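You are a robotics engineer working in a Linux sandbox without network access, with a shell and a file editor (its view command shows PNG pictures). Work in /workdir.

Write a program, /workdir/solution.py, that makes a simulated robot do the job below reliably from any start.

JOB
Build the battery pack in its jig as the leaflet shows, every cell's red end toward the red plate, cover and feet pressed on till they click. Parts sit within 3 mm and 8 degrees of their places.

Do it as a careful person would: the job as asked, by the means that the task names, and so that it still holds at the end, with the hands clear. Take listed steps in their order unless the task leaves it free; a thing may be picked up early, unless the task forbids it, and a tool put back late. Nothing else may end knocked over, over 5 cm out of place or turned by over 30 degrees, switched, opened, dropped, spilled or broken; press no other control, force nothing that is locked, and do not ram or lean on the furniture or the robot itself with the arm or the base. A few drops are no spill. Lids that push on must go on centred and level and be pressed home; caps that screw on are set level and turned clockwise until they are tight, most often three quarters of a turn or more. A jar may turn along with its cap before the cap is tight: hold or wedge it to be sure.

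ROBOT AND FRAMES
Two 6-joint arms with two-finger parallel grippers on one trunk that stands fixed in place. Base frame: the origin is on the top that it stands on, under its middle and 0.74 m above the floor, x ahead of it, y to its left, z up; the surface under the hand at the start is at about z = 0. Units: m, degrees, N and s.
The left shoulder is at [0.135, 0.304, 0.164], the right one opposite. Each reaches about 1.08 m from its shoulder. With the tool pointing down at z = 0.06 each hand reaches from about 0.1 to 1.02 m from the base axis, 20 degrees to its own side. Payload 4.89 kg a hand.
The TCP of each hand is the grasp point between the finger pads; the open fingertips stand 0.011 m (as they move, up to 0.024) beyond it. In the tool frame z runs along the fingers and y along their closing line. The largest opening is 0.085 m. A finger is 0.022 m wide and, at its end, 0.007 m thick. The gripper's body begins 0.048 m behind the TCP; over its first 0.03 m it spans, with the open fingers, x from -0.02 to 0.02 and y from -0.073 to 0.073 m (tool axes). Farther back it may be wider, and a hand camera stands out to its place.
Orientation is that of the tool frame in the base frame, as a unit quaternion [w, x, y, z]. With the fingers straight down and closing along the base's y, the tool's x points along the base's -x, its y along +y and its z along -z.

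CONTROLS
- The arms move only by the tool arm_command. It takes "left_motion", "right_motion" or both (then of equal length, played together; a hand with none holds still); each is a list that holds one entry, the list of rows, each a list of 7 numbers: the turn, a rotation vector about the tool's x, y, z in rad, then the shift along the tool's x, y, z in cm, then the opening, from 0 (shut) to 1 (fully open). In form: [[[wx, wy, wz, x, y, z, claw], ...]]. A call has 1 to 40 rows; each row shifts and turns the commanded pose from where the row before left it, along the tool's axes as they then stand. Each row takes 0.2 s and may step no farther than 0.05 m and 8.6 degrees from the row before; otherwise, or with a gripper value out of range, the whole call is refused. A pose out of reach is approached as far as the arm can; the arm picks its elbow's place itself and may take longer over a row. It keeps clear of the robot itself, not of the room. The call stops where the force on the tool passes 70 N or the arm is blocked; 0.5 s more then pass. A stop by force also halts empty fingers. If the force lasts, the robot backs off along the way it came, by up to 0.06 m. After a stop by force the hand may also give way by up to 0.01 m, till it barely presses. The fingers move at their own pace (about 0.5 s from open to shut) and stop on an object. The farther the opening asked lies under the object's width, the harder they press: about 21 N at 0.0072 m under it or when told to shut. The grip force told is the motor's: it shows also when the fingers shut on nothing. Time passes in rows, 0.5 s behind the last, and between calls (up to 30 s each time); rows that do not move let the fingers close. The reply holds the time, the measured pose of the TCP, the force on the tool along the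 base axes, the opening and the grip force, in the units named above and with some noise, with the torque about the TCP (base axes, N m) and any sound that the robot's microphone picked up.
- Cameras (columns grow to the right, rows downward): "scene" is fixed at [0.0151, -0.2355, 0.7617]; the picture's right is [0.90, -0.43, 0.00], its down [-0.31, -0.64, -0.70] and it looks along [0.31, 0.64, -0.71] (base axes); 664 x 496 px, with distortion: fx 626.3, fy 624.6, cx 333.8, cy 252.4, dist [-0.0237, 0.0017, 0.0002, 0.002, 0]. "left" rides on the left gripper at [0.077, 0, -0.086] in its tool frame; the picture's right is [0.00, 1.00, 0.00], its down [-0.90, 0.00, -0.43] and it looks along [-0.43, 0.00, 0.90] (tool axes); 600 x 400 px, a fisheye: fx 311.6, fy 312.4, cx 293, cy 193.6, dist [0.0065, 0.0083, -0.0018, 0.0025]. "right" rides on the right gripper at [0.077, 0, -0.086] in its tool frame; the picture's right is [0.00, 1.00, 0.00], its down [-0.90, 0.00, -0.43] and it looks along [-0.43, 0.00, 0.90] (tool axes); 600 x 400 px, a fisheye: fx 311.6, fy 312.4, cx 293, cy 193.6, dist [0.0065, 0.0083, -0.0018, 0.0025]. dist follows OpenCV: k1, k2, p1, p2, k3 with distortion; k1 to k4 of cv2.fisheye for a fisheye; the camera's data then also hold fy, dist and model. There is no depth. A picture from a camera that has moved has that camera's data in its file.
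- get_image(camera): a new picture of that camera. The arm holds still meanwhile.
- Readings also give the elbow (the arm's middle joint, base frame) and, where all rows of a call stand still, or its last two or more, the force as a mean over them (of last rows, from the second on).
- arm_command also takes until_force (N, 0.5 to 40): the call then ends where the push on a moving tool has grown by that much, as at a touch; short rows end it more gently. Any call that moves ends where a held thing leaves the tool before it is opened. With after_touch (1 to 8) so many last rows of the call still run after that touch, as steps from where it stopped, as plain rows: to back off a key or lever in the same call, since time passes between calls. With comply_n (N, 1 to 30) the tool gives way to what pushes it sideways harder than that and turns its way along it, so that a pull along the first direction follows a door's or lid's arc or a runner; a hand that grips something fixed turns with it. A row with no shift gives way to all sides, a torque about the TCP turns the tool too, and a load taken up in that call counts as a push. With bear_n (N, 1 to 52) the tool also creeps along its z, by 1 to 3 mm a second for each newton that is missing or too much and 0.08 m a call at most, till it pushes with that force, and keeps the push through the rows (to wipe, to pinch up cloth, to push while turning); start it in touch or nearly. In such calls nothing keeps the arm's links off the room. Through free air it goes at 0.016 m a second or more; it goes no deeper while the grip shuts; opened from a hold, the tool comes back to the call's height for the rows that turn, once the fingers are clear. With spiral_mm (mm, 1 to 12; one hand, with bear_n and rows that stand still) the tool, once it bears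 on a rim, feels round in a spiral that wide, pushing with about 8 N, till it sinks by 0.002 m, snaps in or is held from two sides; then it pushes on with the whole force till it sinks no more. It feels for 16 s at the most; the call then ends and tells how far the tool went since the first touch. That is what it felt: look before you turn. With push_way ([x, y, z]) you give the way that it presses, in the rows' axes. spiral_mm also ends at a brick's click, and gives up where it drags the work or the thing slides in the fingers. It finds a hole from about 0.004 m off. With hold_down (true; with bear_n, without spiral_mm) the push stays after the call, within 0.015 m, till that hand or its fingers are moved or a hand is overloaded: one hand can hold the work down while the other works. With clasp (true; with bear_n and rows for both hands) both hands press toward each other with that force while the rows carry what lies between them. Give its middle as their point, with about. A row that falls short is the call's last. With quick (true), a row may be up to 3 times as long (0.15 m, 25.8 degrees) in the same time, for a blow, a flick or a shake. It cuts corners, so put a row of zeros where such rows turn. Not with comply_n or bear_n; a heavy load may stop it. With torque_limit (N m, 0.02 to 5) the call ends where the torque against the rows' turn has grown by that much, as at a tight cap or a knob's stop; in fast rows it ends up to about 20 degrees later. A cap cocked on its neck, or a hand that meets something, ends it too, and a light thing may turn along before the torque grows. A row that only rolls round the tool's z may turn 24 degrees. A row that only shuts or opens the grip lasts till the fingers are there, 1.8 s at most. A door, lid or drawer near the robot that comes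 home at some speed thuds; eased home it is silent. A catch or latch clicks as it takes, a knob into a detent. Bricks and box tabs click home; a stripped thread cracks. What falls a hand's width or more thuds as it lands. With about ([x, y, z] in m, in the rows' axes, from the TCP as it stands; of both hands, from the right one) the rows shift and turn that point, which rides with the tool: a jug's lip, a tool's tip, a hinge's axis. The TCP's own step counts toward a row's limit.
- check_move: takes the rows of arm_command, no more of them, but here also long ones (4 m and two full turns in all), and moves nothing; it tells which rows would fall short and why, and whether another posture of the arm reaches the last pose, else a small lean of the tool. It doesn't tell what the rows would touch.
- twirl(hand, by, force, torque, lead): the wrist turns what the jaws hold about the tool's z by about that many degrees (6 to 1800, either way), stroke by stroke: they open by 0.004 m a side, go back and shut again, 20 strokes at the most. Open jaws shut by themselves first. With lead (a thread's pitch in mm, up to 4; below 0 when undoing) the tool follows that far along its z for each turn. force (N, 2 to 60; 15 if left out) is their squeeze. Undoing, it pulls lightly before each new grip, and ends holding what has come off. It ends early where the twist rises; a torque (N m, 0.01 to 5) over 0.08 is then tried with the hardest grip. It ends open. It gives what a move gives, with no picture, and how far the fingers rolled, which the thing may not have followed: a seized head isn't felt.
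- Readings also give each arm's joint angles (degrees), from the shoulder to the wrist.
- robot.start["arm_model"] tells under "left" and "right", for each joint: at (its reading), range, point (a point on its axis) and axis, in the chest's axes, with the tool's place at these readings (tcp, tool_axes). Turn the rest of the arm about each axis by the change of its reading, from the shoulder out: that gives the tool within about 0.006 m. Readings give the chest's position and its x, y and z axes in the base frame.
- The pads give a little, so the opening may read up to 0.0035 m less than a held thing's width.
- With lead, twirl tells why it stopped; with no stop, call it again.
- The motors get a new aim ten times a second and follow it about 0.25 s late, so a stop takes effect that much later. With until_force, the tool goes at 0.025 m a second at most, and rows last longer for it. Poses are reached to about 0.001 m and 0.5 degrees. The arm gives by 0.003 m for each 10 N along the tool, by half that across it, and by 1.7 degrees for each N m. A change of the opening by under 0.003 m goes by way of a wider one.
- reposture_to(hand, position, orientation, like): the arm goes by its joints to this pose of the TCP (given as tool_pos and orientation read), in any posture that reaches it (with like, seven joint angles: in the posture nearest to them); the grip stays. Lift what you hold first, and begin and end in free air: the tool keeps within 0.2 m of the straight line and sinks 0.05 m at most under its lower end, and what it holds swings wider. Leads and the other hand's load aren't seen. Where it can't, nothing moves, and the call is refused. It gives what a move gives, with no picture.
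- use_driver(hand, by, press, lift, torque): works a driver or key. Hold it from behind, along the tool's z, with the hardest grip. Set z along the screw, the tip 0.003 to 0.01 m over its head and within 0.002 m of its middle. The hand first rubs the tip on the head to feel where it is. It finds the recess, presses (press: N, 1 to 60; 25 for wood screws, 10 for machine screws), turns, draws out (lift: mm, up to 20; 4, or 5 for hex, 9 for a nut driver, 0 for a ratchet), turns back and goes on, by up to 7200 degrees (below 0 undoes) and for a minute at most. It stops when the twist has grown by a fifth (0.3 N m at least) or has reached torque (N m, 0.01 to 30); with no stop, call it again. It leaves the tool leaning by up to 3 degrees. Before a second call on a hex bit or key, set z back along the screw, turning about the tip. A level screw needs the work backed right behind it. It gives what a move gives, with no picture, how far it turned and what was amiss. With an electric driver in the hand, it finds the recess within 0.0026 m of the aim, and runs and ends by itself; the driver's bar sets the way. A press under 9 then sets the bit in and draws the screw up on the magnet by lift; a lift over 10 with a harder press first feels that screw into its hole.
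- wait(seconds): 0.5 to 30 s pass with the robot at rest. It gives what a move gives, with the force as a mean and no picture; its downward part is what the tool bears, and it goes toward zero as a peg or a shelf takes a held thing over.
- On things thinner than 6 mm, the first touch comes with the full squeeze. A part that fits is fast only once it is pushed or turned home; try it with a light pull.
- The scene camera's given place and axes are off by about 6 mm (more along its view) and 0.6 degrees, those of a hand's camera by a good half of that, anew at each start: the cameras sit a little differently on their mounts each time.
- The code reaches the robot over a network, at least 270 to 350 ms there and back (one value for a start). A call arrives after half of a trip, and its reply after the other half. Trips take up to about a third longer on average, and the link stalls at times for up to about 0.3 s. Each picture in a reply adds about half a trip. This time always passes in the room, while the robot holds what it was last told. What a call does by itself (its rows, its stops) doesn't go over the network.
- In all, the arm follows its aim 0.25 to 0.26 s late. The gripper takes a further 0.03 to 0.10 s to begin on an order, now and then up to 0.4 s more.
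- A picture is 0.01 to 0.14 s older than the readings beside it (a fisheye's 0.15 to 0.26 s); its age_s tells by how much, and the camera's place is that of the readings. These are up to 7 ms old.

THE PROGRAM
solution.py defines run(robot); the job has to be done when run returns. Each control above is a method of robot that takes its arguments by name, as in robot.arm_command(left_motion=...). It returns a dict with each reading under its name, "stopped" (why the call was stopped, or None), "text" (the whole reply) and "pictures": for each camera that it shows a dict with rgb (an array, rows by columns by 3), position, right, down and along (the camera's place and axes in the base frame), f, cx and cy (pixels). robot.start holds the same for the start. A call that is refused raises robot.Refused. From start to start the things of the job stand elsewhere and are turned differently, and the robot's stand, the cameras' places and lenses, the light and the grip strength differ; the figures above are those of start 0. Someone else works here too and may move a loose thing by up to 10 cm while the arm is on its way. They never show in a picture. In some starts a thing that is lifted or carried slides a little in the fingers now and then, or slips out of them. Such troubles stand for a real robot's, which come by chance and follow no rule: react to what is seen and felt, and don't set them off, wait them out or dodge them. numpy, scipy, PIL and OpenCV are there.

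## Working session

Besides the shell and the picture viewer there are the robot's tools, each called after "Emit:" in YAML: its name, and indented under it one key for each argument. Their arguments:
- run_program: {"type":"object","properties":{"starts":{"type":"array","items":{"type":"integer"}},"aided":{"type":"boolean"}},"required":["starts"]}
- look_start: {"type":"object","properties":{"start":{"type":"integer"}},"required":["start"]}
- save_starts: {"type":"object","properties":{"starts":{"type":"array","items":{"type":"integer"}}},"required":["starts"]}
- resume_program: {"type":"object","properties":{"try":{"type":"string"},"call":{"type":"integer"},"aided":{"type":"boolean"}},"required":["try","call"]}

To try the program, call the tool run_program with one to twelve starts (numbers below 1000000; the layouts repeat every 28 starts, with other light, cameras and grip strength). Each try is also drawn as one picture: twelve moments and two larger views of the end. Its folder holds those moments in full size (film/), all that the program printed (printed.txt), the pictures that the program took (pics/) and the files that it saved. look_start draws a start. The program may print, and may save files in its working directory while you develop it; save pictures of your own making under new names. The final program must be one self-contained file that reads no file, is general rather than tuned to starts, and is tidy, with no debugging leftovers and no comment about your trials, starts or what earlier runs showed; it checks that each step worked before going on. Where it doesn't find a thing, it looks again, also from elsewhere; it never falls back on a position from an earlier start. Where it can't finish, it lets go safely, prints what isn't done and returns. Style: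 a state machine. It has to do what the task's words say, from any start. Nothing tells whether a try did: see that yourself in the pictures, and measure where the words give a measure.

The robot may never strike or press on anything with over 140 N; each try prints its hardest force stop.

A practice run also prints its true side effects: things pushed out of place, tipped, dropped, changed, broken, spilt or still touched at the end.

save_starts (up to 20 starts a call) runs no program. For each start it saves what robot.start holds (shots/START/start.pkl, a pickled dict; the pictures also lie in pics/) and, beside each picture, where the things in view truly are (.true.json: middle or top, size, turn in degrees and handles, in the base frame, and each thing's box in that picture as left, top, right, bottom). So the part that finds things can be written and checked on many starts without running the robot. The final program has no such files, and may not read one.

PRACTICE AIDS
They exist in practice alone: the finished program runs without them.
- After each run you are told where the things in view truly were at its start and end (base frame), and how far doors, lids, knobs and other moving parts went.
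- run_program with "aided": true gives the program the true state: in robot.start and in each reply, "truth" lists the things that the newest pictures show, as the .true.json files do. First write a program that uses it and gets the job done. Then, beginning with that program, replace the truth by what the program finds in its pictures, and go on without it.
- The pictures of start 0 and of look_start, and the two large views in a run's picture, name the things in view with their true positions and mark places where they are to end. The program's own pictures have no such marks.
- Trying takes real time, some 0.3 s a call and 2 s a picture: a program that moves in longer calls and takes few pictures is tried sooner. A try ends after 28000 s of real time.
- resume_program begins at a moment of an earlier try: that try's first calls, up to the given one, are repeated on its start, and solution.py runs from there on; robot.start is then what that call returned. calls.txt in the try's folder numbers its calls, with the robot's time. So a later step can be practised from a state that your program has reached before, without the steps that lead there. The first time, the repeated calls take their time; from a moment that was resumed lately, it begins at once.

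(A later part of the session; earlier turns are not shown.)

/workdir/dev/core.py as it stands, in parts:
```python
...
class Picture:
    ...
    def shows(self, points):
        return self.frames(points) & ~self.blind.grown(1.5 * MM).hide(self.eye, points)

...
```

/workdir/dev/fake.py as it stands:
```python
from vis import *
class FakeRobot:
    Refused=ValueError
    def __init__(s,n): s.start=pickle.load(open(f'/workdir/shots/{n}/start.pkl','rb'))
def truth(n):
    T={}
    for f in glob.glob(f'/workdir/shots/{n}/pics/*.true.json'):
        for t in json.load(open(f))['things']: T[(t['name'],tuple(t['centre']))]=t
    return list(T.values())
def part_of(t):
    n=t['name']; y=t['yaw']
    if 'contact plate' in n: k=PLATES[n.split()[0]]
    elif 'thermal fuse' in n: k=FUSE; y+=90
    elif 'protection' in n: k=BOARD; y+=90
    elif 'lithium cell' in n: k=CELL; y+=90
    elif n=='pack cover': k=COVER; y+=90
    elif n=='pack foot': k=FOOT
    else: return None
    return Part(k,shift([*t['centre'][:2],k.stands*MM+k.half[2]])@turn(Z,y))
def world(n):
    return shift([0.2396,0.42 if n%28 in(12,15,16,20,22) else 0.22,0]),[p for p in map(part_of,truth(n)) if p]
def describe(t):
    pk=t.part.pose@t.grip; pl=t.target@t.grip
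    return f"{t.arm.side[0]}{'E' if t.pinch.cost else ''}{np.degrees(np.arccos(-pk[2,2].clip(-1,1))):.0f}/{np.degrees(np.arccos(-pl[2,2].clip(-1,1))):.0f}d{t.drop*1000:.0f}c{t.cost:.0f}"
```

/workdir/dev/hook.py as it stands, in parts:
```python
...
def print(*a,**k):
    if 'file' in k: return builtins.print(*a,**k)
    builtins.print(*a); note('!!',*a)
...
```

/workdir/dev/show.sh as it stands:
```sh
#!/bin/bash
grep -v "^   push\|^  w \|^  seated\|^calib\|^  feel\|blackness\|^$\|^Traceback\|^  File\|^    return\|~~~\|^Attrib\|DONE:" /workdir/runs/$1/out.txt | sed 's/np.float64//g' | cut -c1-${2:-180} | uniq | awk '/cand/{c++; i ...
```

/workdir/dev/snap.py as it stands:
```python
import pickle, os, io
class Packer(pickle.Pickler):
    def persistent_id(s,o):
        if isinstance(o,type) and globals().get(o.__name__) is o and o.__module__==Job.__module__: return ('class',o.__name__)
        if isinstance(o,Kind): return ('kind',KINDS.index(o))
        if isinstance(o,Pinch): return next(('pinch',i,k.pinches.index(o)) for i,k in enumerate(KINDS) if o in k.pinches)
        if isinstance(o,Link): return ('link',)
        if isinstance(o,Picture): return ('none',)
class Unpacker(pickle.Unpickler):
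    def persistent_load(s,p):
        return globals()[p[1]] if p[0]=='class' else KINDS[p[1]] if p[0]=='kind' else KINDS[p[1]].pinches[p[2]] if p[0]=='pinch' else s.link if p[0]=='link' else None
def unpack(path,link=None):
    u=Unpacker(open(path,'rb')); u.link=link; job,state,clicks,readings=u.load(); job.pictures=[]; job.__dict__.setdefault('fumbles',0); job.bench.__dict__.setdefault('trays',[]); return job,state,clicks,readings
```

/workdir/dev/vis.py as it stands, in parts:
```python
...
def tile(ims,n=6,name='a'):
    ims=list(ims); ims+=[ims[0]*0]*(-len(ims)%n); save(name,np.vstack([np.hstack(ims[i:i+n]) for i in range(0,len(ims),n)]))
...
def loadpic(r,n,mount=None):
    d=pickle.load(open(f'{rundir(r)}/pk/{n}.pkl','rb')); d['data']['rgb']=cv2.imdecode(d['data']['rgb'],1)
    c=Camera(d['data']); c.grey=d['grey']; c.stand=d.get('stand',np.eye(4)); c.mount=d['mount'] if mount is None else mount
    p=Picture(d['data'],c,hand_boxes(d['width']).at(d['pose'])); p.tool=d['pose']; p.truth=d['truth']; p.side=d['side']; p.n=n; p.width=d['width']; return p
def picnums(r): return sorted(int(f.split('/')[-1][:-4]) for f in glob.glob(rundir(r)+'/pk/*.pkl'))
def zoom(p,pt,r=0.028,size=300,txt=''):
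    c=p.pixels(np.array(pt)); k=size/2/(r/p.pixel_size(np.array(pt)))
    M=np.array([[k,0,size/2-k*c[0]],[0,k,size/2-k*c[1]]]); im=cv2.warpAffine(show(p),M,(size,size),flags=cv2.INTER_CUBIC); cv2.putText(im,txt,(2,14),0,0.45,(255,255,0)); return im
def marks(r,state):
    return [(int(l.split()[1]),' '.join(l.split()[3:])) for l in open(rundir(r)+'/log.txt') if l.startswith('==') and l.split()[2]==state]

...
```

```bash
cd /workdir; for s in 140 155 162; do echo "=== $s"; grep -v "^$" runs/041_start$s/out.txt | sed 's/np.float64//g' | cut -c1-170 | awk '/cand/{c++; if(c>1) next} !/cand/{c=0} {print}' > /tmp/o$s.txt; done; head -75 /tmp/o140.txt; echo ======; grep -n -B8 -A14 '!!' /tmp/o155.txt | head -90
```

```text
=== 140
=== 155
=== 162
calibrated left 5 52 0.05 [-0.1 -2.  -1.6  2.   0.7 -0.1] [240.2 220.    0.    0.    0.    1. ]
calibrated right 5 41 0.14 [ 2.5 -1.1 -0.8  2.5  3.6  0.7] [239.5 219.8   0.    0.    0.    0.4]
searched 6 []
black plate right pinch 1 cost 6.8 drop 5.0 ['Seat']
  hover [-0.1 -0.2 -5.5] 1.0 0.94 []
  w 0.0396 in hand [ -0.2  -0.   -0.2   1.  -25.2  -3.4] 0.65 0.81 0.79 jig 2 [0. 0.] []
  feel 5.0 [-0.   0.2  6.2] clicks 0
   push -6.2 clicks 0
!! PRESS: the black plate is not in its seat
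   cand black plate [(0.4, [339, 214, 13], 1.0, 0), (0.4, [339, 214, 13], 1.0, 1), (0.4, [339, 214, 13], 1.0, 0)]
searched 6 []
!! PLAN: no grip takes the black plate to its seat
  dislodge [ -1. -16.   0.] -0.002677477473869501
   cand black plate [(0.4, [386, 230, 13], 1.0, 0), (0.4, [386, 230, 13], 1.0, 1), (0.4, [386, 230, 13], 1.0, 0)]
searched 7 []
!! PLAN: no grip takes the black plate to its seat
  dislodge [-4. 15.  2.] 0.0001504567120895516
   cand black plate [(0.4, [288, 152, 13], 1.0, 0), (0.4, [288, 152, 13], 1.0, 1), (0.4, [288, 152, 13], 1.0, 0)]
searched 12 []
!! PLAN: no grip takes the black plate to its seat
  dislodge [-8.  1.  1.] 0.003
!! DISLODGE: the black plate cannot be reached with the fingertips
   cand black plate [(0.62, [490, 260, 7], 1.0, 0), (0.61, [490, 260, 7], 1.0, 0), (0.4, [344, 135, 13], 1.0, 0)]
searched 20 [('black plate', 1)]
   push -0.6 clicks 0
  blackness 0.94700146
red plate left pinch 1 cost 8.0 drop 3.5 ['Seat']
  hover [-0.4 -0.3  3.7] 1.0 0.86 []
  w 0.0396 in hand [ -3.4  -0.   -0.8  -0.4 138.8   1.5] 0.58 0.74 0.7 jig 4 [ 0.  -0.2] []
  feel 3.5 [0.6 0.1 4.1] clicks 0
   push -0.3 clicks 0
  seated [ 0.1  0.5  0.4 25.6 -1.3  3.3] 0.84 0.96
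yellow plate left pinch 0 cost 1.9 drop 0.5 ['Seat']
  hover [-0.7 -0.8  5.4] 1.0 0.8 []
  w 0.0054 in hand [  2.3  -0.   -1.   -0.2 -45.   -0.2] 0.42 0.74 0.67 jig 8 [-0.1 -0. ] []
  feel 0.5 [ 0.5 -0.5  0.9] clicks 0
   push -0.4 clicks 0
  seated [ 0.2 -0.4  0.4  1.1  0.7  0.7] 0.88 0.8
blue plate left pinch 1 cost 11.6 drop 6.0 ['Seat']
  hover [-0.9 -0.2 -0.9] 1.0 0.87 []
  w 0.0398 in hand [ -3.    0.   -1.2   0.6 152.5  -2.2] 0.62 0.83 0.76 jig 2 [0. 0.] []
  feel 6.0 [0.1 0.2 4.6] clicks 0
   push -0.2 clicks 0
  seated [-0.4 -0.1  0.1 -0.7  7.5 -0.3] 0.81 0.99
board left pinch 0 cost 3.0 drop 5.5 ['Seat']
  hover [-0.3  0.5 -3.8] 1.0 0.73 []
  w 0.0041 in hand [-1.1 -0.  -0.9 -0.1 19.9 -0.2] 0.27 0.91 0.88 jig 6 [-0.1  0.1] []
  feel 5.5 [-0.5  0.5  8.9] clicks 0
  feel 5.5 [ 0.1 -0.1  9.4] clicks 0
  feel 5.5 [1.  0.1 9.2] clicks 0
  feel 5.5 [-1.1  0.   9.3] clicks 0
  feel 5.5 [0.5 0.9 5.8] clicks 0
   push -0.4 clicks 0
  seated [ 0.5  0.5  0.4 -1.  22.4  6.3] 0.74 0.91
fuse left pinch 0 cost 2.0 drop 5.5 ['Seat']
  hover [-0.5  0.8 -3.7] 1.0 0.95 []
  w 0.0038 in hand [-0.  0. -0. -0.  0. -0.] 0 0 0 jig 1 [0. 0.] []
  feel 5.5 [ 0.4 -0.1  4.8] clicks 0
   push 0.2 clicks 0
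  seated [ 0.1  0.4  0.3  4.8  1.1 -2. ] 1.0 1.0
back cell 1 left pinch 0 cost 2.9 drop 9.0 ['Seat']
  hover [-0.6 -0.1  2.3] 1.0 0.89 []
  w 0.0649 in hand [ 1.   0.  -0.5  0.3 -0.3 -1.6] 0.76 0.94 0.93 jig 10 [ 0.1 -0.5] []
  feel 9.0 [ 0.1 -0.7  9.3] clicks 0
   push -0.3 clicks 0
  seated [ 0.4 -0.6  0.1  0.5  0.1  2.2] 0.2 0.98
  seated [  0.6  -0.4  -0.3 -18.8  -0.2  -1.6] 0.6 0.91
back cell 2 left pinch 0 cost 2.2 drop 8.0 ['Seat']
  hover [ 0.1 -0.5  1.8] 1.0 0.87 []
  w 0.0646 in hand [ 0.6 -0.2 -0.5 -1.  -0.6  3.4] 0.76 0.94 0.94 jig 5 [-0.1 -0.3] []
  feel 8.0 [-0.1 -0.9  8.8] clicks 0
   push -0.4 clicks 0
  seated [  0.3  -0.2  -0.8 -21.   -0.3   9.8] 0.69 0.91
back cell 3 left pinch 0 cost 2.2 drop 8.0 ['Seat']
  hover [-0.3 -0.2 -0.6] 1.0 0.87 []
======
17-  hover [-0.  -0.  22.3] 1.0 0.76 []
18-  w 0.0051 in hand [  0.4  -0.1  -0.7  -0.9 -16.7  -0.1] 0.41 0.65 0.65 jig 10 [ 0.1 -0.3] []
19-  feel 1.0 [-0.3  0.5  1.3] clicks 0
20-   push -0.2 clicks 0
21-  seated [  0.   -0.5   0.7   0.8   4.7 -11.9] 0.86 0.73
22-blue plate left pinch 1 cost 20.8 drop 7.5 ['Seat']
23-blue plate left pinch 1 cost 24.5 drop 7.0 ['Seat']
24-  hover [ 0.1 -0.5  5.9] 1.0 0.85 []
25:!! CARRY: the left arm cannot take the blue plate there
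26-   cand blue plate [(0.84, [183, 607, 9], 1.0, 1), (0.84, [183, 607, 9], 1.0, 1), (0.83, [183, 607, 9], 1.0, 1)]
27-searched 3 []
28-blue plate left pinch 0 cost 3.9 drop 1.0 ['Seat']
29-  hover [ 0.1  0.6 -2.6] 1.0 0.83 []
30-  w 0.0054 in hand [ 0.4  0.1 -0.7  0.3 -3.7  1.6] 0.29 0.73 0.72 jig 6 [0.2 0. ] []
31-  feel 1.0 [-0.4 -0.1  0.7] clicks 0
32-   push -0.2 clicks 0
33-  seated [ 0.1  0.1  0.4 76.3 -4.4 -2.5] 0.86 0.93
34-board left pinch 0 cost 9.3 drop 8.0 ['Seat']
35-  hover [-0.1  0.3  7.2] 1.0 0.84 []
36:!! CARRY: the left arm cannot take the board there
37-   cand board [(0.73, [394, 443, 12], 1.0, 1), (0.7, [394, 443, 12], 1.0, 1), (0.7, [394, 443, 12], 1.0, 1)]
38-searched 3 []
39-board left pinch 0 cost 15.4 drop 9.0 ['Seat']
40-  hover [-0.1 -0.2  3. ] 1.0 0.75 []
41:!! GRASP: the board is not between the fingers
42-   cand board [(0.73, [393, 443, 12], 1.0, 1), (0.7, [393, 443, 12], 1.0, 1), (0.7, [393, 443, 12], 1.0, 1)]
43-searched 3 []
44-board right pinch 0 cost 15.2 drop 9.0 ['Seat']
45-  hover [-0.4  0.1 -2.3] 1.0 0.88 []
46:!! GRASP: the board is not between the fingers
47-   cand board [(0.68, [393, 444, 12], 1.0, 1), (0.65, [393, 444, 12], 1.0, 1), (0.59, [267, 351, 2], -0.3, 0)]
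48-searched 4 []
49-board right pinch 0 cost 15.2 drop 9.0 ['Seat']
50-  hover [ 0.4 -0.8  1. ] 1.0 0.71 []
51-  w 0.0037 in hand [  2.2  -0.2   0.7  -0.4 -47.   -1.3] 0.22 0.84 0.86 jig 5 [-0.4 -0.1] []
52-  feel 9.0 [-0.4  0.   9.5] clicks 0
53-   push -0.4 clicks 0
54-  seated [  0.5   0.8  -0.2   1.7 -10.   -2. ] 0.72 0.89
55-fuse left pinch 0 cost 5.1 drop 7.5 ['Seat']
56-  hover [ 0.9  0.8 10.1] 1.0 0.97 []
57-  w 0.0041 in hand [-0.  0.  0.  0.  0.  0.] 0 0 0 jig 2 [0. 0.] []
58-  feel 7.5 [-0.1  0.1  8.1] clicks 0
59-   push 0.0 clicks 0
60-  seated [-0.2  0.1  0.6  7.4  8.4 -5.7] 1.0 0.98
--
110-  w 0.0128 in hand [ 0.1  0.   0.  -0.  -3.3  0. ] 0.38 0.51 0.51 jig 0 [0. 0.] []
111-  feel 0.0 [-0.4  0.6  0.3] clicks 2
112-   push 0.2 clicks 2
113-foot 2 left pinch 0 cost 1.2 drop 0.0 ['Seat']
114-  hover [-0.2  0.2 -1.6] 1.0 0.99 []
115-  w 0.0128 in hand [-0.7 -0.  -0.3  0.  -2.9 -0. ] 0.38 0.73 0.72 jig 0 [0. 0.] []
116-  feel 0.0 [ 0.1  0.5 -0.4] clicks 3
117-   push 0.1 clicks 3
118:!! The battery pack is built.
```

```bash
cd /workdir; grep -n -B14 -A22 '!!' /tmp/o162.txt | head -120
```

```text
17-  hover [-0.3 -0.5 10.2] 1.0 0.88 []
18-  w 0.0053 in hand [  3.2  -0.4  -0.5  -1.4 -73.2  -5.4] 0.37 0.67 0.6 jig 10 [-0.   0.1] []
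19-  feel 1.0 [0.3 0.5 9.3] clicks 0
20-  feel 1.0 [ 0.3 -0.1  1.2] clicks 0
21-   push -0.3 clicks 0
22-  seated [  0.6  -0.4   0.3 -90.2   7.7  14.1] 0.82 0.82
23-blue plate left pinch 1 cost 21.8 drop 7.5 ['Seat']
24-  hover [-1.  -0.2 -4.8] 1.0 0.85 []
25-  w 0.0396 in hand [-1.2 -0.1 -1.8  0.5 76.9 -1. ] 0.6 0.82 0.77 jig 4 [0.2 0.3] []
26-  feel 7.5 [0.2 0.2 7.1] clicks 0
27-   push 1.5 clicks 0
28-  seated [  1.4   4.6   0.3 -13.6   3.2 -13. ] 0.85 0.62
29-  seated [  0.8   0.1  -2.6 -38.   -8.4 -21.3] 0.83 0.39
30-  seated [ 0.3  5.4  1.9 44.6 16.6 -8.1] 0.9 0.72
31:!! CHECK: the blue plate does not look right in its seat
32-   cand blue plate [(0.95, [237, 460, 21], 0.9, 1), (0.95, [237, 460, 21], 0.9, 1), (0.94, [237, 460, 21], 0.9, 1)]
33-searched 3 []
34:!! PLAN: no grip takes the blue plate to its seat
35-  dislodge [ -1. -15.   6.] 0.002537181420781122
36-   cand blue plate [(0.89, [237, 457, 19], 1.0, 1), (0.88, [237, 457, 18], 1.0, 1), (0.87, [237, 457, 19], 1.0, 1)]
37-searched 3 []
38-   push -0.5 clicks 0
39-  seated [ 0.8  0.9  0.6 83.5  1.9  2.6] 0.89 0.9
40-board left pinch 0 cost 9.6 drop 8.0 ['Seat']
41-  hover [0.1 0.1 5.1] 1.0 0.84 []
42-  w 0.0039 in hand [  0.6   0.3   0.9   3.8 -12.1   2.2] 0.69 0.76 0.75 jig 5 [0.2 0.1] []
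43-  feel 8.0 [-0.2  0.2  8.1] clicks 0
44-   push -0.4 clicks 0
45-  seated [-0.2  0.6 -0.1 -9.3  4.4 -1.3] 0.74 0.85
46-fuse left pinch 0 cost 5.0 drop 7.5 ['Seat']
47-  hover [-0.6  0.7 14.2] 1.0 0.95 []
48-  w 0.004 in hand [ 0.  0.  0.  0. -0. -0.] 0 0 0 jig 2 [0. 0.] []
49-  feel 7.5 [ 0.3  0.1 10.4] clicks 0
50-  feel 7.5 [0.1 0.2 9.6] clicks 0
51-  feel 7.5 [-0.7 -0.2 10.3] clicks 0
52-  feel 7.5 [ 0.6 -0.   9.6] clicks 0
53-  feel 7.5 [-0.  -1.3 11.3] clicks 0
54-  feel 7.5 [-0.3  0.8  7.5] clicks 0
55-   push 0.1 clicks 0
56-  seated [-0.2 -0.2  0.3  9.5  2.5 -1. ] 1.0 0.99
--
86-front cell 2 left pinch 0 cost 5.0 drop 9.0 ['Seat']
87-  hover [-0.3 -0.2  4.6] 1.0 0.88 []
88-  w 0.0652 in hand [ 0.3 -0.1  0.2 -1.8 -1.5  2.6] 0.84 0.95 0.95 jig 0 [0. 0.] []
89-  feel 9.0 [-0.5  0.2  8.8] clicks 0
90-   push -0.3 clicks 0
91-  seated [  0.4   0.3  -0.7 -15.9  -0.1   5.9] 0.59 0.93
92-front cell 3 left pinch 0 cost 4.9 drop 9.0 ['Seat']
93-  hover [-0.2 -0.1  4.3] 1.0 0.91 []
94-  w 0.0651 in hand [ 0.3 -0.2 -0.3 -1.3 -0.3  1. ] 0.8 0.95 0.95 jig 0 [0. 0.] []
95-  feel 9.0 [-0.5 -0.3  9.2] clicks 0
96-   push -0.2 clicks 0
97-  seated [-0.2 -0.2 -0.3 -9.5 -0.3 13.8] 0.62 0.95
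98-cover right pinch 0 cost 16.4 drop 0.0 ['Seat']
99-  hover [ -0.4  -1.5 -11.2] 0.86 0.12 []
100:!! APPROACH: the cover is not where it was seen
101-   cand cover [((0.9), [482, 352, 7], 1.0, 1), ((0.87), [482, 352, 7], 1.0, 1), ((0.87), [482, 352, 7], 1.0, 1)]
102-searched 3 []
103:!! PLAN: no grip takes the cover to its seat
104-  dislodge [-5.  6.  0.] 0.003
105-   cand cover [((0.67), [479, 356, 7], 1.0, 1), ((0.64), [479, 356, 7], 1.0, 1), ((0.64), [479, 356, 7], 1.0, 1)]
106-searched 4 []
107-cover right pinch 1 cost 21.4 drop 0.0 ['Seat']
108-  hover [ 0.4 -0.3 -2.2] 0.86 0.92 []
109-  w 0.0584 in hand [-0.3  0.2 -0.9 -2.5 -1.6 -2.6] 0.75 0.98 0.98 jig 0 [0. 0.] []
110-  feel 0.0 [ 0.  -0.1 -0. ] clicks 1
111-   push -0.3 clicks 1
112-  seated [ 0.5  0.3  0.5  0.9 10.6  1.4] 0.3 0.99
113-foot 1 left pinch 0 cost 0.7 drop 0.0 ['Seat']
114-  hover [-0.1 -0.1 -3.3] 1.0 0.99 []
115-  w 0.0127 in hand [ 0.7  0.1  0.5 -0.1  5.1  0. ] 0.36 0.6 0.57 jig 0 [0. 0.] []
116-  feel 0.0 [-0.3  0.1  1.6] clicks 2
117-  feel 0.0 [-0.5  0.1  1.7] clicks 2
118-  feel 0.0 [-0.3  0.1  1.7] clicks 2
119-  feel 0.0 [-0.2  0.1  1.7] clicks 2
120-  feel 0.0 [-0.1 -0.8  1.6] clicks 2
121-  feel 0.0 [-0.2 -0.4  1.6] clicks 2
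122-  feel 0.0 [-0.5  0.4  1.6] clicks 2
123-  feel 0.0 [0.4 0.3 2.1] clicks 2
124-  feel 0.0 [-0.3  0.3  1.7] clicks 2
125-  feel 0.0 [0.3 0.2 2. ] clicks 2
126-   push -0.1 clicks 2
127-foot 2 left pinch 0 cost 4.9 drop 0.0 ['Seat']
128-  hover [ 0.4  0.2 -2.4] 1.0 0.99 []
129-  w 0.0127 in hand [  0.5   0.   -1.4   0.  -57.6  -0. ] 0.36 0.9 0.82 jig 0 [0. 0.] []
130-  feel 0.0 [ 0.5  0.1 -0. ] clicks 2
131-   push 0.1 clicks 3
132:!! The battery pack is built.
```

```bash
cd /workdir; cat > dev/q7.py <<'EOF'
import glob,re,collections
rows=[]
for f in sorted(glob.glob('/workdir/runs/0[234]*/out.txt')):
    if int(f.split('/')[3][:3])<28: continue
    L=open(f).read().split('\n'); 
    for i,l in enumerate(L):
        m=re.match(r"(\w+ plate|board|fuse) (left|right) pinch (\d) cost ([\d.]+) drop ([\d.]+) \['Seat'\]",l)
        if not m: continue
        blk=[]
        for x in L[i+1:]:
            if re.match(r'\w[\w ]* (left|right) pinch',x) or x.startswith('searched'): break
            blk.append(x)
        fe=[x for x in blk if x.startswith('  feel')]
        if not fe: continue
        pu=[float(x.split()[1]) for x in blk if x.startswith('   push')]
        bad=[x for x in blk if x.startswith('!!') and 'built' not in x]
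        rows.append((m[1] if 'plate' not in m[1] else 'plate',int(m[3]),float(m[5]),len(fe),pu,bad,f.split('/')[3],m[1]))
S=collections.defaultdict(list)
for r in rows: S[r[0],r[1],round(r[2]/2)*2].append(r)
for k in sorted(S):
    v=S[k]; print(k,len(v),'multi-feel',sum(r[3]>1 for r in v),'multi-push',sum(len(r[4])>1 for r in v),'bad',[(r[6],r[7],r[2],r[4],r[5][0][3:30]) for r in v if r[5]])
EOF
python3 dev/q7.py; cd dev; cat > q8.py <<'EOF'
from vis import *
ims=[]
for r,pt,a,b in (('041_140',(0.2365,0.329,0.018),0,125),('041_162',(0.2365,0.4564,0.018),None,None)):
    if a is None: a=[n for n,s in marks(r,'INSERT') if s.startswith('blue')][0]; b=a+45
    else: a=marks(r,'INSERT')[0][0]
    k=0
    for n in picnums(r):
        if a<=n<=b and k<12:
            p=loadpic(r,n)
            if p.shows(np.array([pt]))[0] or n==a+1: ims.append(zoom(p,pt,0.035,260,f'{r} {n}')); k+=1
    ims+=[ims[0]*0]*(-len(ims)%6)
tile(ims)
EOF
python3 q8.py
```

```text
('board', 0, 6) 25 multi-feel 8 multi-push 0 bad []
('board', 0, 8) 6 multi-feel 0 multi-push 0 bad []
('fuse', 0, 4) 7 multi-feel 0 multi-push 0 bad []
('fuse', 0, 6) 15 multi-feel 3 multi-push 0 bad []
('fuse', 0, 8) 13 multi-feel 5 multi-push 1 bad [('035_start8', 'fuse', 7.0, [6.1, 6.2, 6.1, 6.1, 5.9, 6.1, 6.1], 'PRESS: the fuse stands prou')]
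('plate', 0, 0) 43 multi-feel 13 multi-push 0 bad []
('plate', 0, 2) 6 multi-feel 2 multi-push 0 bad []
('plate', 0, 4) 54 multi-feel 5 multi-push 0 bad []
('plate', 0, 6) 11 multi-feel 0 multi-push 0 bad []
('plate', 0, 8) 5 multi-feel 0 multi-push 0 bad []
('plate', 1, 4) 18 multi-feel 3 multi-push 0 bad [('034_start81', 'blue plate', 4.0, [-5.7], 'PRESS: the blue plate is no'), ('041_start140', 'black plate', 5.0, [-6.2], 'PRESS: the black plate is n')]
('plate', 1, 6) 4 multi-feel 1 multi-push 0 bad []
('plate', 1, 8) 5 multi-feel 0 multi-push 0 bad [('041_start162', 'blue plate', 7.5, [1.5], 'CHECK: the blue plate does ')]
('plate', 3, 6) 1 multi-feel 1 multi-push 0 bad []
```

View /workdir/view/a.png

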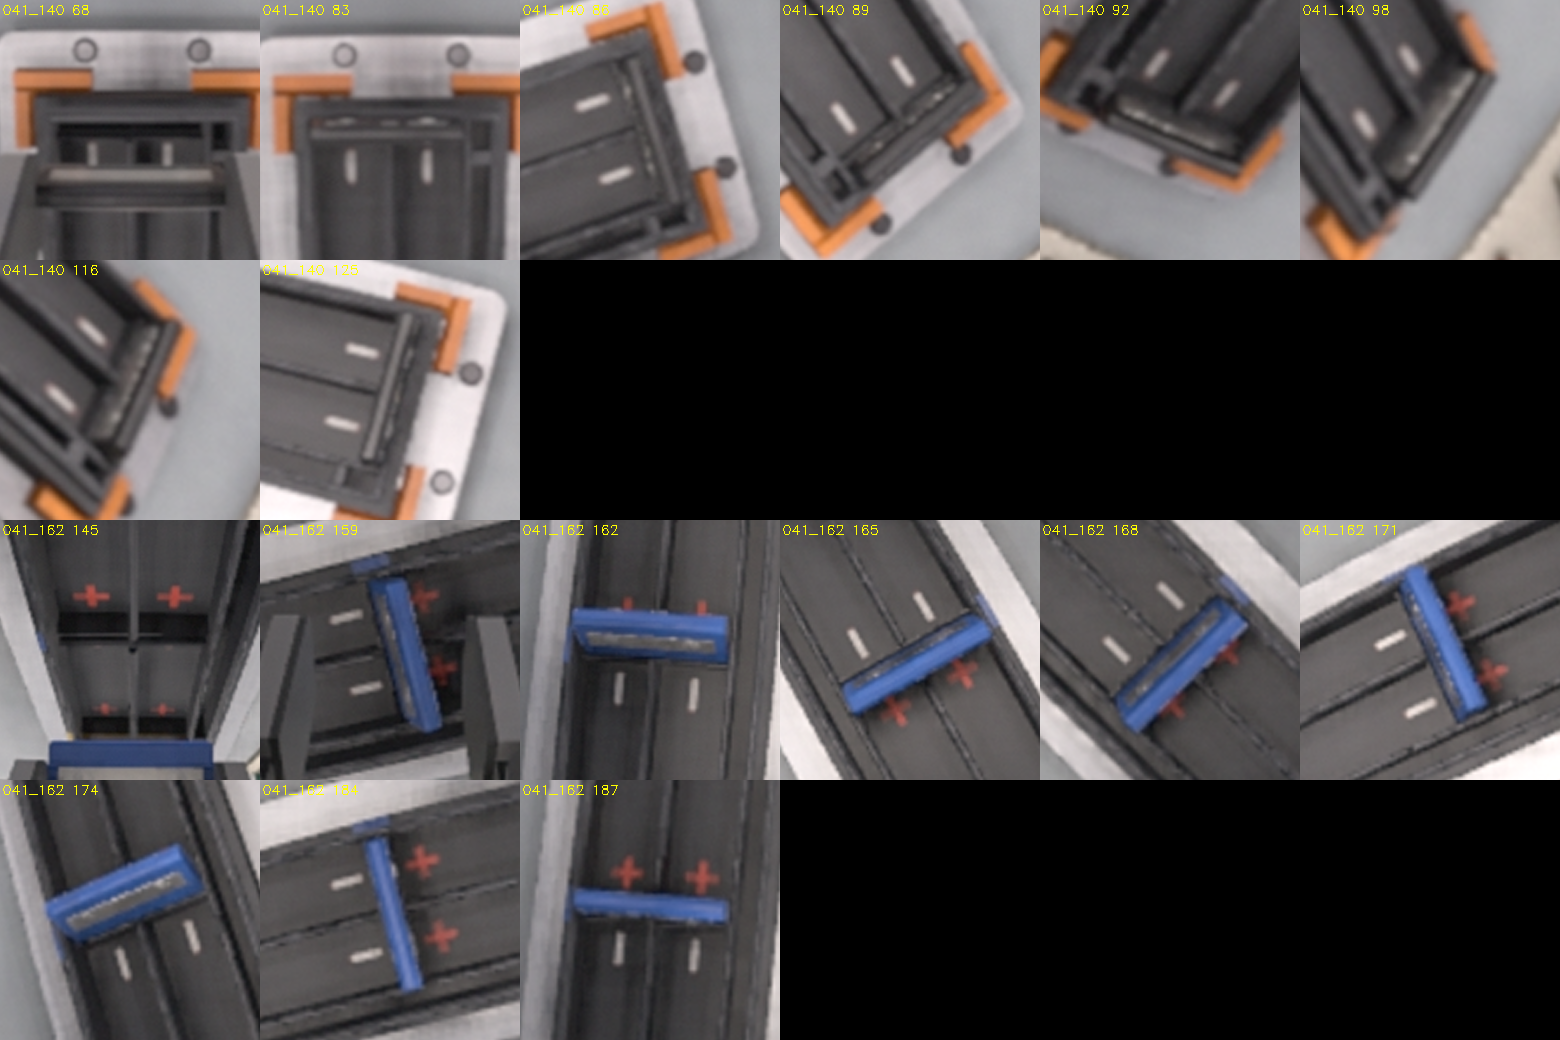

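```bash
cd /workdir; awk '/^== [0-9]+ PLAN board/{f=1} /^== [0-9]+ INSERT board/{f=0} f' runs/041_start155/log.txt | cut -c1-260 | grep -v get_image | awk '/SEARCH/{s=1} /PLAN/{s=0} !s' | head -70; grep -A8 "CARRY blue" runs/041_start155/log.txt | cut -c1-330 | head -12; cat dev/u4.py
```

```text
== 189 PLAN board cpu 45
== 189 APPROACH board cpu 46
190 arm_command {'left_motion': 3} t 359.1 pos [0.2337, 0.4572, 0.0859] F [0.4, -0.3, 0.1] w 0.0164 0.1 None []
191 check_move {'left_motion': 15} every row is in reach
192 arm_command {'left_motion': 15} t 363.3 pos [0.3957, 0.4481, 0.0742] F [0.3, -0.8, -0.5] w 0.0164 0.0 None []
== 193 GRASP board cpu 46
194 arm_command {'left_motion': 4} t 365.4 pos [0.3936, 0.44, 0.0504] F [0.8, -0.1, 0.0] w 0.0164 0.1 None []
195 arm_command {'left_motion': 4, 'until_force': 6} t 367.1 pos [0.3925, 0.4343, 0.0356] F [0.3, -0.2, 0.5] w 0.0164 0.1 None []
196 arm_command {'left_motion': 3} t 368.7 pos [0.3931, 0.4346, 0.0365] F [0.6, 1.6, 2.3] w 0.004 19.6 None []
197 arm_command {'left_motion': 7} t 370.9 pos [0.3925, 0.4333, 0.0762] F [0.5, -0.3, -0.4] w 0.004 19.5 None []
== 197 CARRY board cpu 46
198 check_move {'left_motion': 6} left hand would fall short: row 6 (row 6: the arm would meet the robot's body; short by 0.034 m and 0.0 degrees; another posture of the arm reaches the last pose)
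199 check_move {'left_motion': 8} left hand would fall short: row 8 (row 8: the arm would meet the robot's body; short by 0.036 m and 0.0 degrees; another posture of the arm reaches the last pose)
200 check_move {'left_motion': 12} left hand would fall short: row 12 (row 12: the arm would meet the robot's body; short by 0.032 m and 0.0 degrees; another posture of the arm reaches the last pose)
201 check_move {'left_motion': 14} left hand would fall short: row 14 (row 14: the arm would meet the robot's body; short by 0.031 m and 0.0 degrees; another posture of the arm reaches the last pose)
== 201 RECOVER board cpu 46
202 arm_command {'left_motion': 12, 'until_force': 4} t 375.8 pos [0.3925, 0.4351, 0.0364] F [0.4, -0.7, 0.3] w 0.004 18.8 stopped in row 12 (left hand): the force on the tool changed by as much as was asked; the commanded pose now lies on the row's line, as f
203 arm_command {'left_motion': 3} t 377.2 pos [0.3918, 0.4347, 0.0365] F [0.2, 0.3, 0.1] w 0.0079 0.1 None []
204 arm_command {'left_motion': 7} t 379.4 pos [0.3918, 0.4354, 0.0699] F [0.1, 0.9, 0.4] w 0.0079 0.0 None []
== 213 PLAN board cpu 63
== 213 APPROACH board cpu 64
214 arm_command {'left_motion': 3} t 410.8 pos [0.4358, 0.4313, 0.1063] F [-0.3, 0.1, -1.0] w 0.0168 0.1 None []
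215 check_move {'left_motion': 21} every row is in reach
216 arm_command {'left_motion': 21} t 416.2 pos [0.3964, 0.4596, 0.0689] F [0.1, -0.3, -0.6] w 0.0168 0.1 None []
== 217 GRASP board cpu 64
218 arm_command {'left_motion': 4} t 418.4 pos [0.3935, 0.4461, 0.0481] F [-0.3, 0.7, 0.7] w 0.0168 0.2 None []
219 arm_command {'left_motion': 3, 'until_force': 6} t 419.8 pos [0.3926, 0.439, 0.0352] F [0.4, -0.5, 0.3] w 0.0168 0.1 None []
220 arm_command {'left_motion': 3} t 421.4 pos [0.3929, 0.4392, 0.0354] F [1.0, 0.3, 0.5] w 0.0103 22.9 None []
== 220 RECOVER board cpu 64
221 arm_command {'left_motion': 3} t 422.9 pos [0.3928, 0.4392, 0.0354] F [0.1, -0.2, 0.4] w 0.015 0.2 None []
222 arm_command {'left_motion': 7} t 425.1 pos [0.3923, 0.4394, 0.0719] F [0.1, -0.8, 0.0] w 0.015 0.0 None []
== 231 PLAN board cpu 82
== 231 APPROACH board cpu 82
232 arm_command {'right_motion': 3} t 457.7 pos [0.394, -0.2572, 0.3066] F [0.3, -0.7, -0.1] w 0.0169 0.1 None []
233 check_move {'left_motion': 21} every row is in reach
234 arm_command {'left_motion': 23} t 463.5 pos [0.1788, 0.1976, 0.6529] F [-0.7, 0.3, -0.6] w 0.085 0.1 None []
235 check_move {'right_motion': 26} every row is in reach
236 arm_command {'right_motion': 26} t 469.9 pos [0.3864, 0.3898, 0.0679] F [0.5, 0.5, -0.4] w 0.0169 0.1 None []
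== 237 GRASP board cpu 82
238 arm_command {'right_motion': 4} t 472.0 pos [0.3883, 0.4008, 0.047] F [-0.2, -1.2, -0.2] w 0.0169 0.1 None []
239 arm_command {'right_motion': 3, 'until_force': 6} t 473.4 pos [0.389, 0.4078, 0.0341] F [-0.1, -0.2, 0.6] w 0.0169 0.2 None []
240 arm_command {'right_motion': 2} t 474.7 pos [0.389, 0.4077, 0.0341] F [-0.2, 0.3, 0.0] w 0.0169 0.0 None []
241 arm_command {'right_motion': 2} t 475.9 pos [0.3888, 0.4086, 0.0355] F [0.2, 0.1, 0.5] w 0.0169 0.1 None []
242 arm_command {'right_motion': 2} t 477.1 pos [0.3887, 0.4091, 0.0344] F [0.7, 0.3, -0.2] w 0.0169 0.1 None []
243 arm_command {'right_motion': 2} t 478.3 pos [0.3896, 0.4098, 0.0343] F [0.5, -0.5, 0.4] w 0.0169 0.0 None []
244 arm_command {'right_motion': 3} t 479.9 pos [0.3895, 0.4098, 0.0343] F [-0.9, 0.8, 0.2] w 0.011 22.4 None []
== 244 RECOVER board cpu 82
245 arm_command {'right_motion': 3} t 482.0 pos [0.3895, 0.4099, 0.0343] F [-0.1, -0.2, 0.7] w 0.015 0.0 None []
246 arm_command {'right_motion': 7} t 484.2 pos [0.389, 0.4101, 0.0709] F [-0.1, -0.7, 0.0] w 0.015 0.0 None []
== 260 PLAN board cpu 119
== 260 APPROACH board cpu 119
261 arm_command {'right_motion': 3} t 548.5 pos [0.392, -0.2579, 0.3072] F [-0.6, -0.9, 0.7] w 0.0167 0.1 None []
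262 check_move {'left_motion': 27} every row is in reach
263 arm_command {'left_motion': 29} t 555.4 pos [0.1807, 0.1967, 0.6528] F [0.2, -0.3, -0.5] w 0.085 0.1 None []
264 check_move {'right_motion': 26} every row is in reach
265 arm_command {'right_motion': 26} t 561.8 pos [0.3875, 0.3901, 0.0684] F [-0.5, -0.3, -0.8] w 0.0167 0.0 None []
== 266 GRASP board cpu 119
267 arm_command {'right_motion': 4} t 563.9 pos [0.3895, 0.4019, 0.0484] F [0.1, 0.1, -0.8] w 0.0167 0.0 None []
268 arm_command {'right_motion': 4, 'until_force': 6} t 565.5 pos [0.3904, 0.4095, 0.0353] F [0.2, -0.1, 1.0] w 0.0167 0.0 None []
269 arm_command {'right_motion': 3} t 567.2 pos [0.3903, 0.4098, 0.0366] F [-2.2, 0.3, 2.4] w 0.0037 19.9 None []
270 arm_command {'right_motion': 7} t 569.4 pos [0.3912, 0.4089, 0.0771] F [0.9, 0.2, -0.6] w 0.0037 19.6 None []
== 270 CARRY board cpu 120
271 check_move {'right_motion': 5} every row is in reach
272 arm_command {'right_motion': 6} t 571.8 pos [0.2626, 0.4212, 0.0746] F [-0.3, 0.2, 0.6] w 0.0037 19.0 None []
== 146 CARRY blue plate cpu 35
147 check_move {'left_motion': 40} left hand would fall short: row 40 (row 40: the arm would meet the robot's body; short by 0.038 m and 1.0 degrees; another posture of the arm reaches the last pose)
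148 check_move {'left_motion': 40} left hand would fall short: row 40 (row 40: the arm would meet the robot's body; short by 0.036 m and 1.0 degrees; another posture of the arm reaches the last pose)
149 check_move {'left_motion': 40} left hand would fall short: row 40 (row 40: the arm would meet the robot's body; short by 0.037 m and 1.0 degrees; another posture of the arm reaches the last pose)
150 check_move {'left_motion': 40} left hand would fall short: row 40 (row 40: the arm would meet the robot's body; short by 0.037 m and 2.0 degrees; another posture of the arm reaches the last pose)
== 150 RECOVER blue plate cpu 36
151 arm_command {'left_motion': 1} t 287.1 pos [0.1743, 0.675, 0.0747] F [-0.3, 0.7, -0.9] w 0.0396 23.0 None []
== 151 CARRY blue plate cpu 37
152 check_move {'left_motion': 3} every row is in reach
153 arm_command {'left_motion': 4} t 289.4 pos [0.1926, 0.6076, 0.0744] F [0.3, 0.1, -0.4] w 0.0396 23.0 None []
== 153 SET_DOWN blue plate cpu 37
154 arm_command {'left_motion': 6} t 291.4 pos [0.1924, 0.6069, 0.0404] F [-0.5, -0.3, 0.0] w 0.0396 22.8 None []
from fake import *
for n in map(int,sys.argv[1:]) if sys.argv[1:] else range(28):
    job=Job(FakeRobot(n)); J,parts=world(n); job.planner.furnish(J); b=job.bench; b.jig=J; b.parts=parts; o=[]; t0=time.time()
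    b.bare=np.ones(sheet(J,*BENCH,0,b.CELL_SIZE).shape[:2])
    for seat in b.seats:
        try: job.plan()
        except Trouble as t: o.append(seat.name+':NONE'); b.fill(seat,b.loose(seat.kind)[0]); continue
        h=job.hold; pk=job.part.pose@h.grip; pl=h.target@h.grip; job.arm=h.arm
        o.append(f"{h.arm.side[0]}{seat.kind.pinches.index(h.pinch) or ''}:{np.degrees(np.arccos(-pk[2,2].clip(-1,1))):.0f}/{np.degrees(np.arccos(-pl[2,2].clip(-1,1))):.0f}d{h.drop*1000:.0f}c{h.cost:.0f}"+('' if job.goals==[seat] else 'ROUND%d'%len(job.goals)))
        b.fill(seat,job.part)
    print(n,*o,f'{time.time()-t0:.0f}s',flush=True)
```

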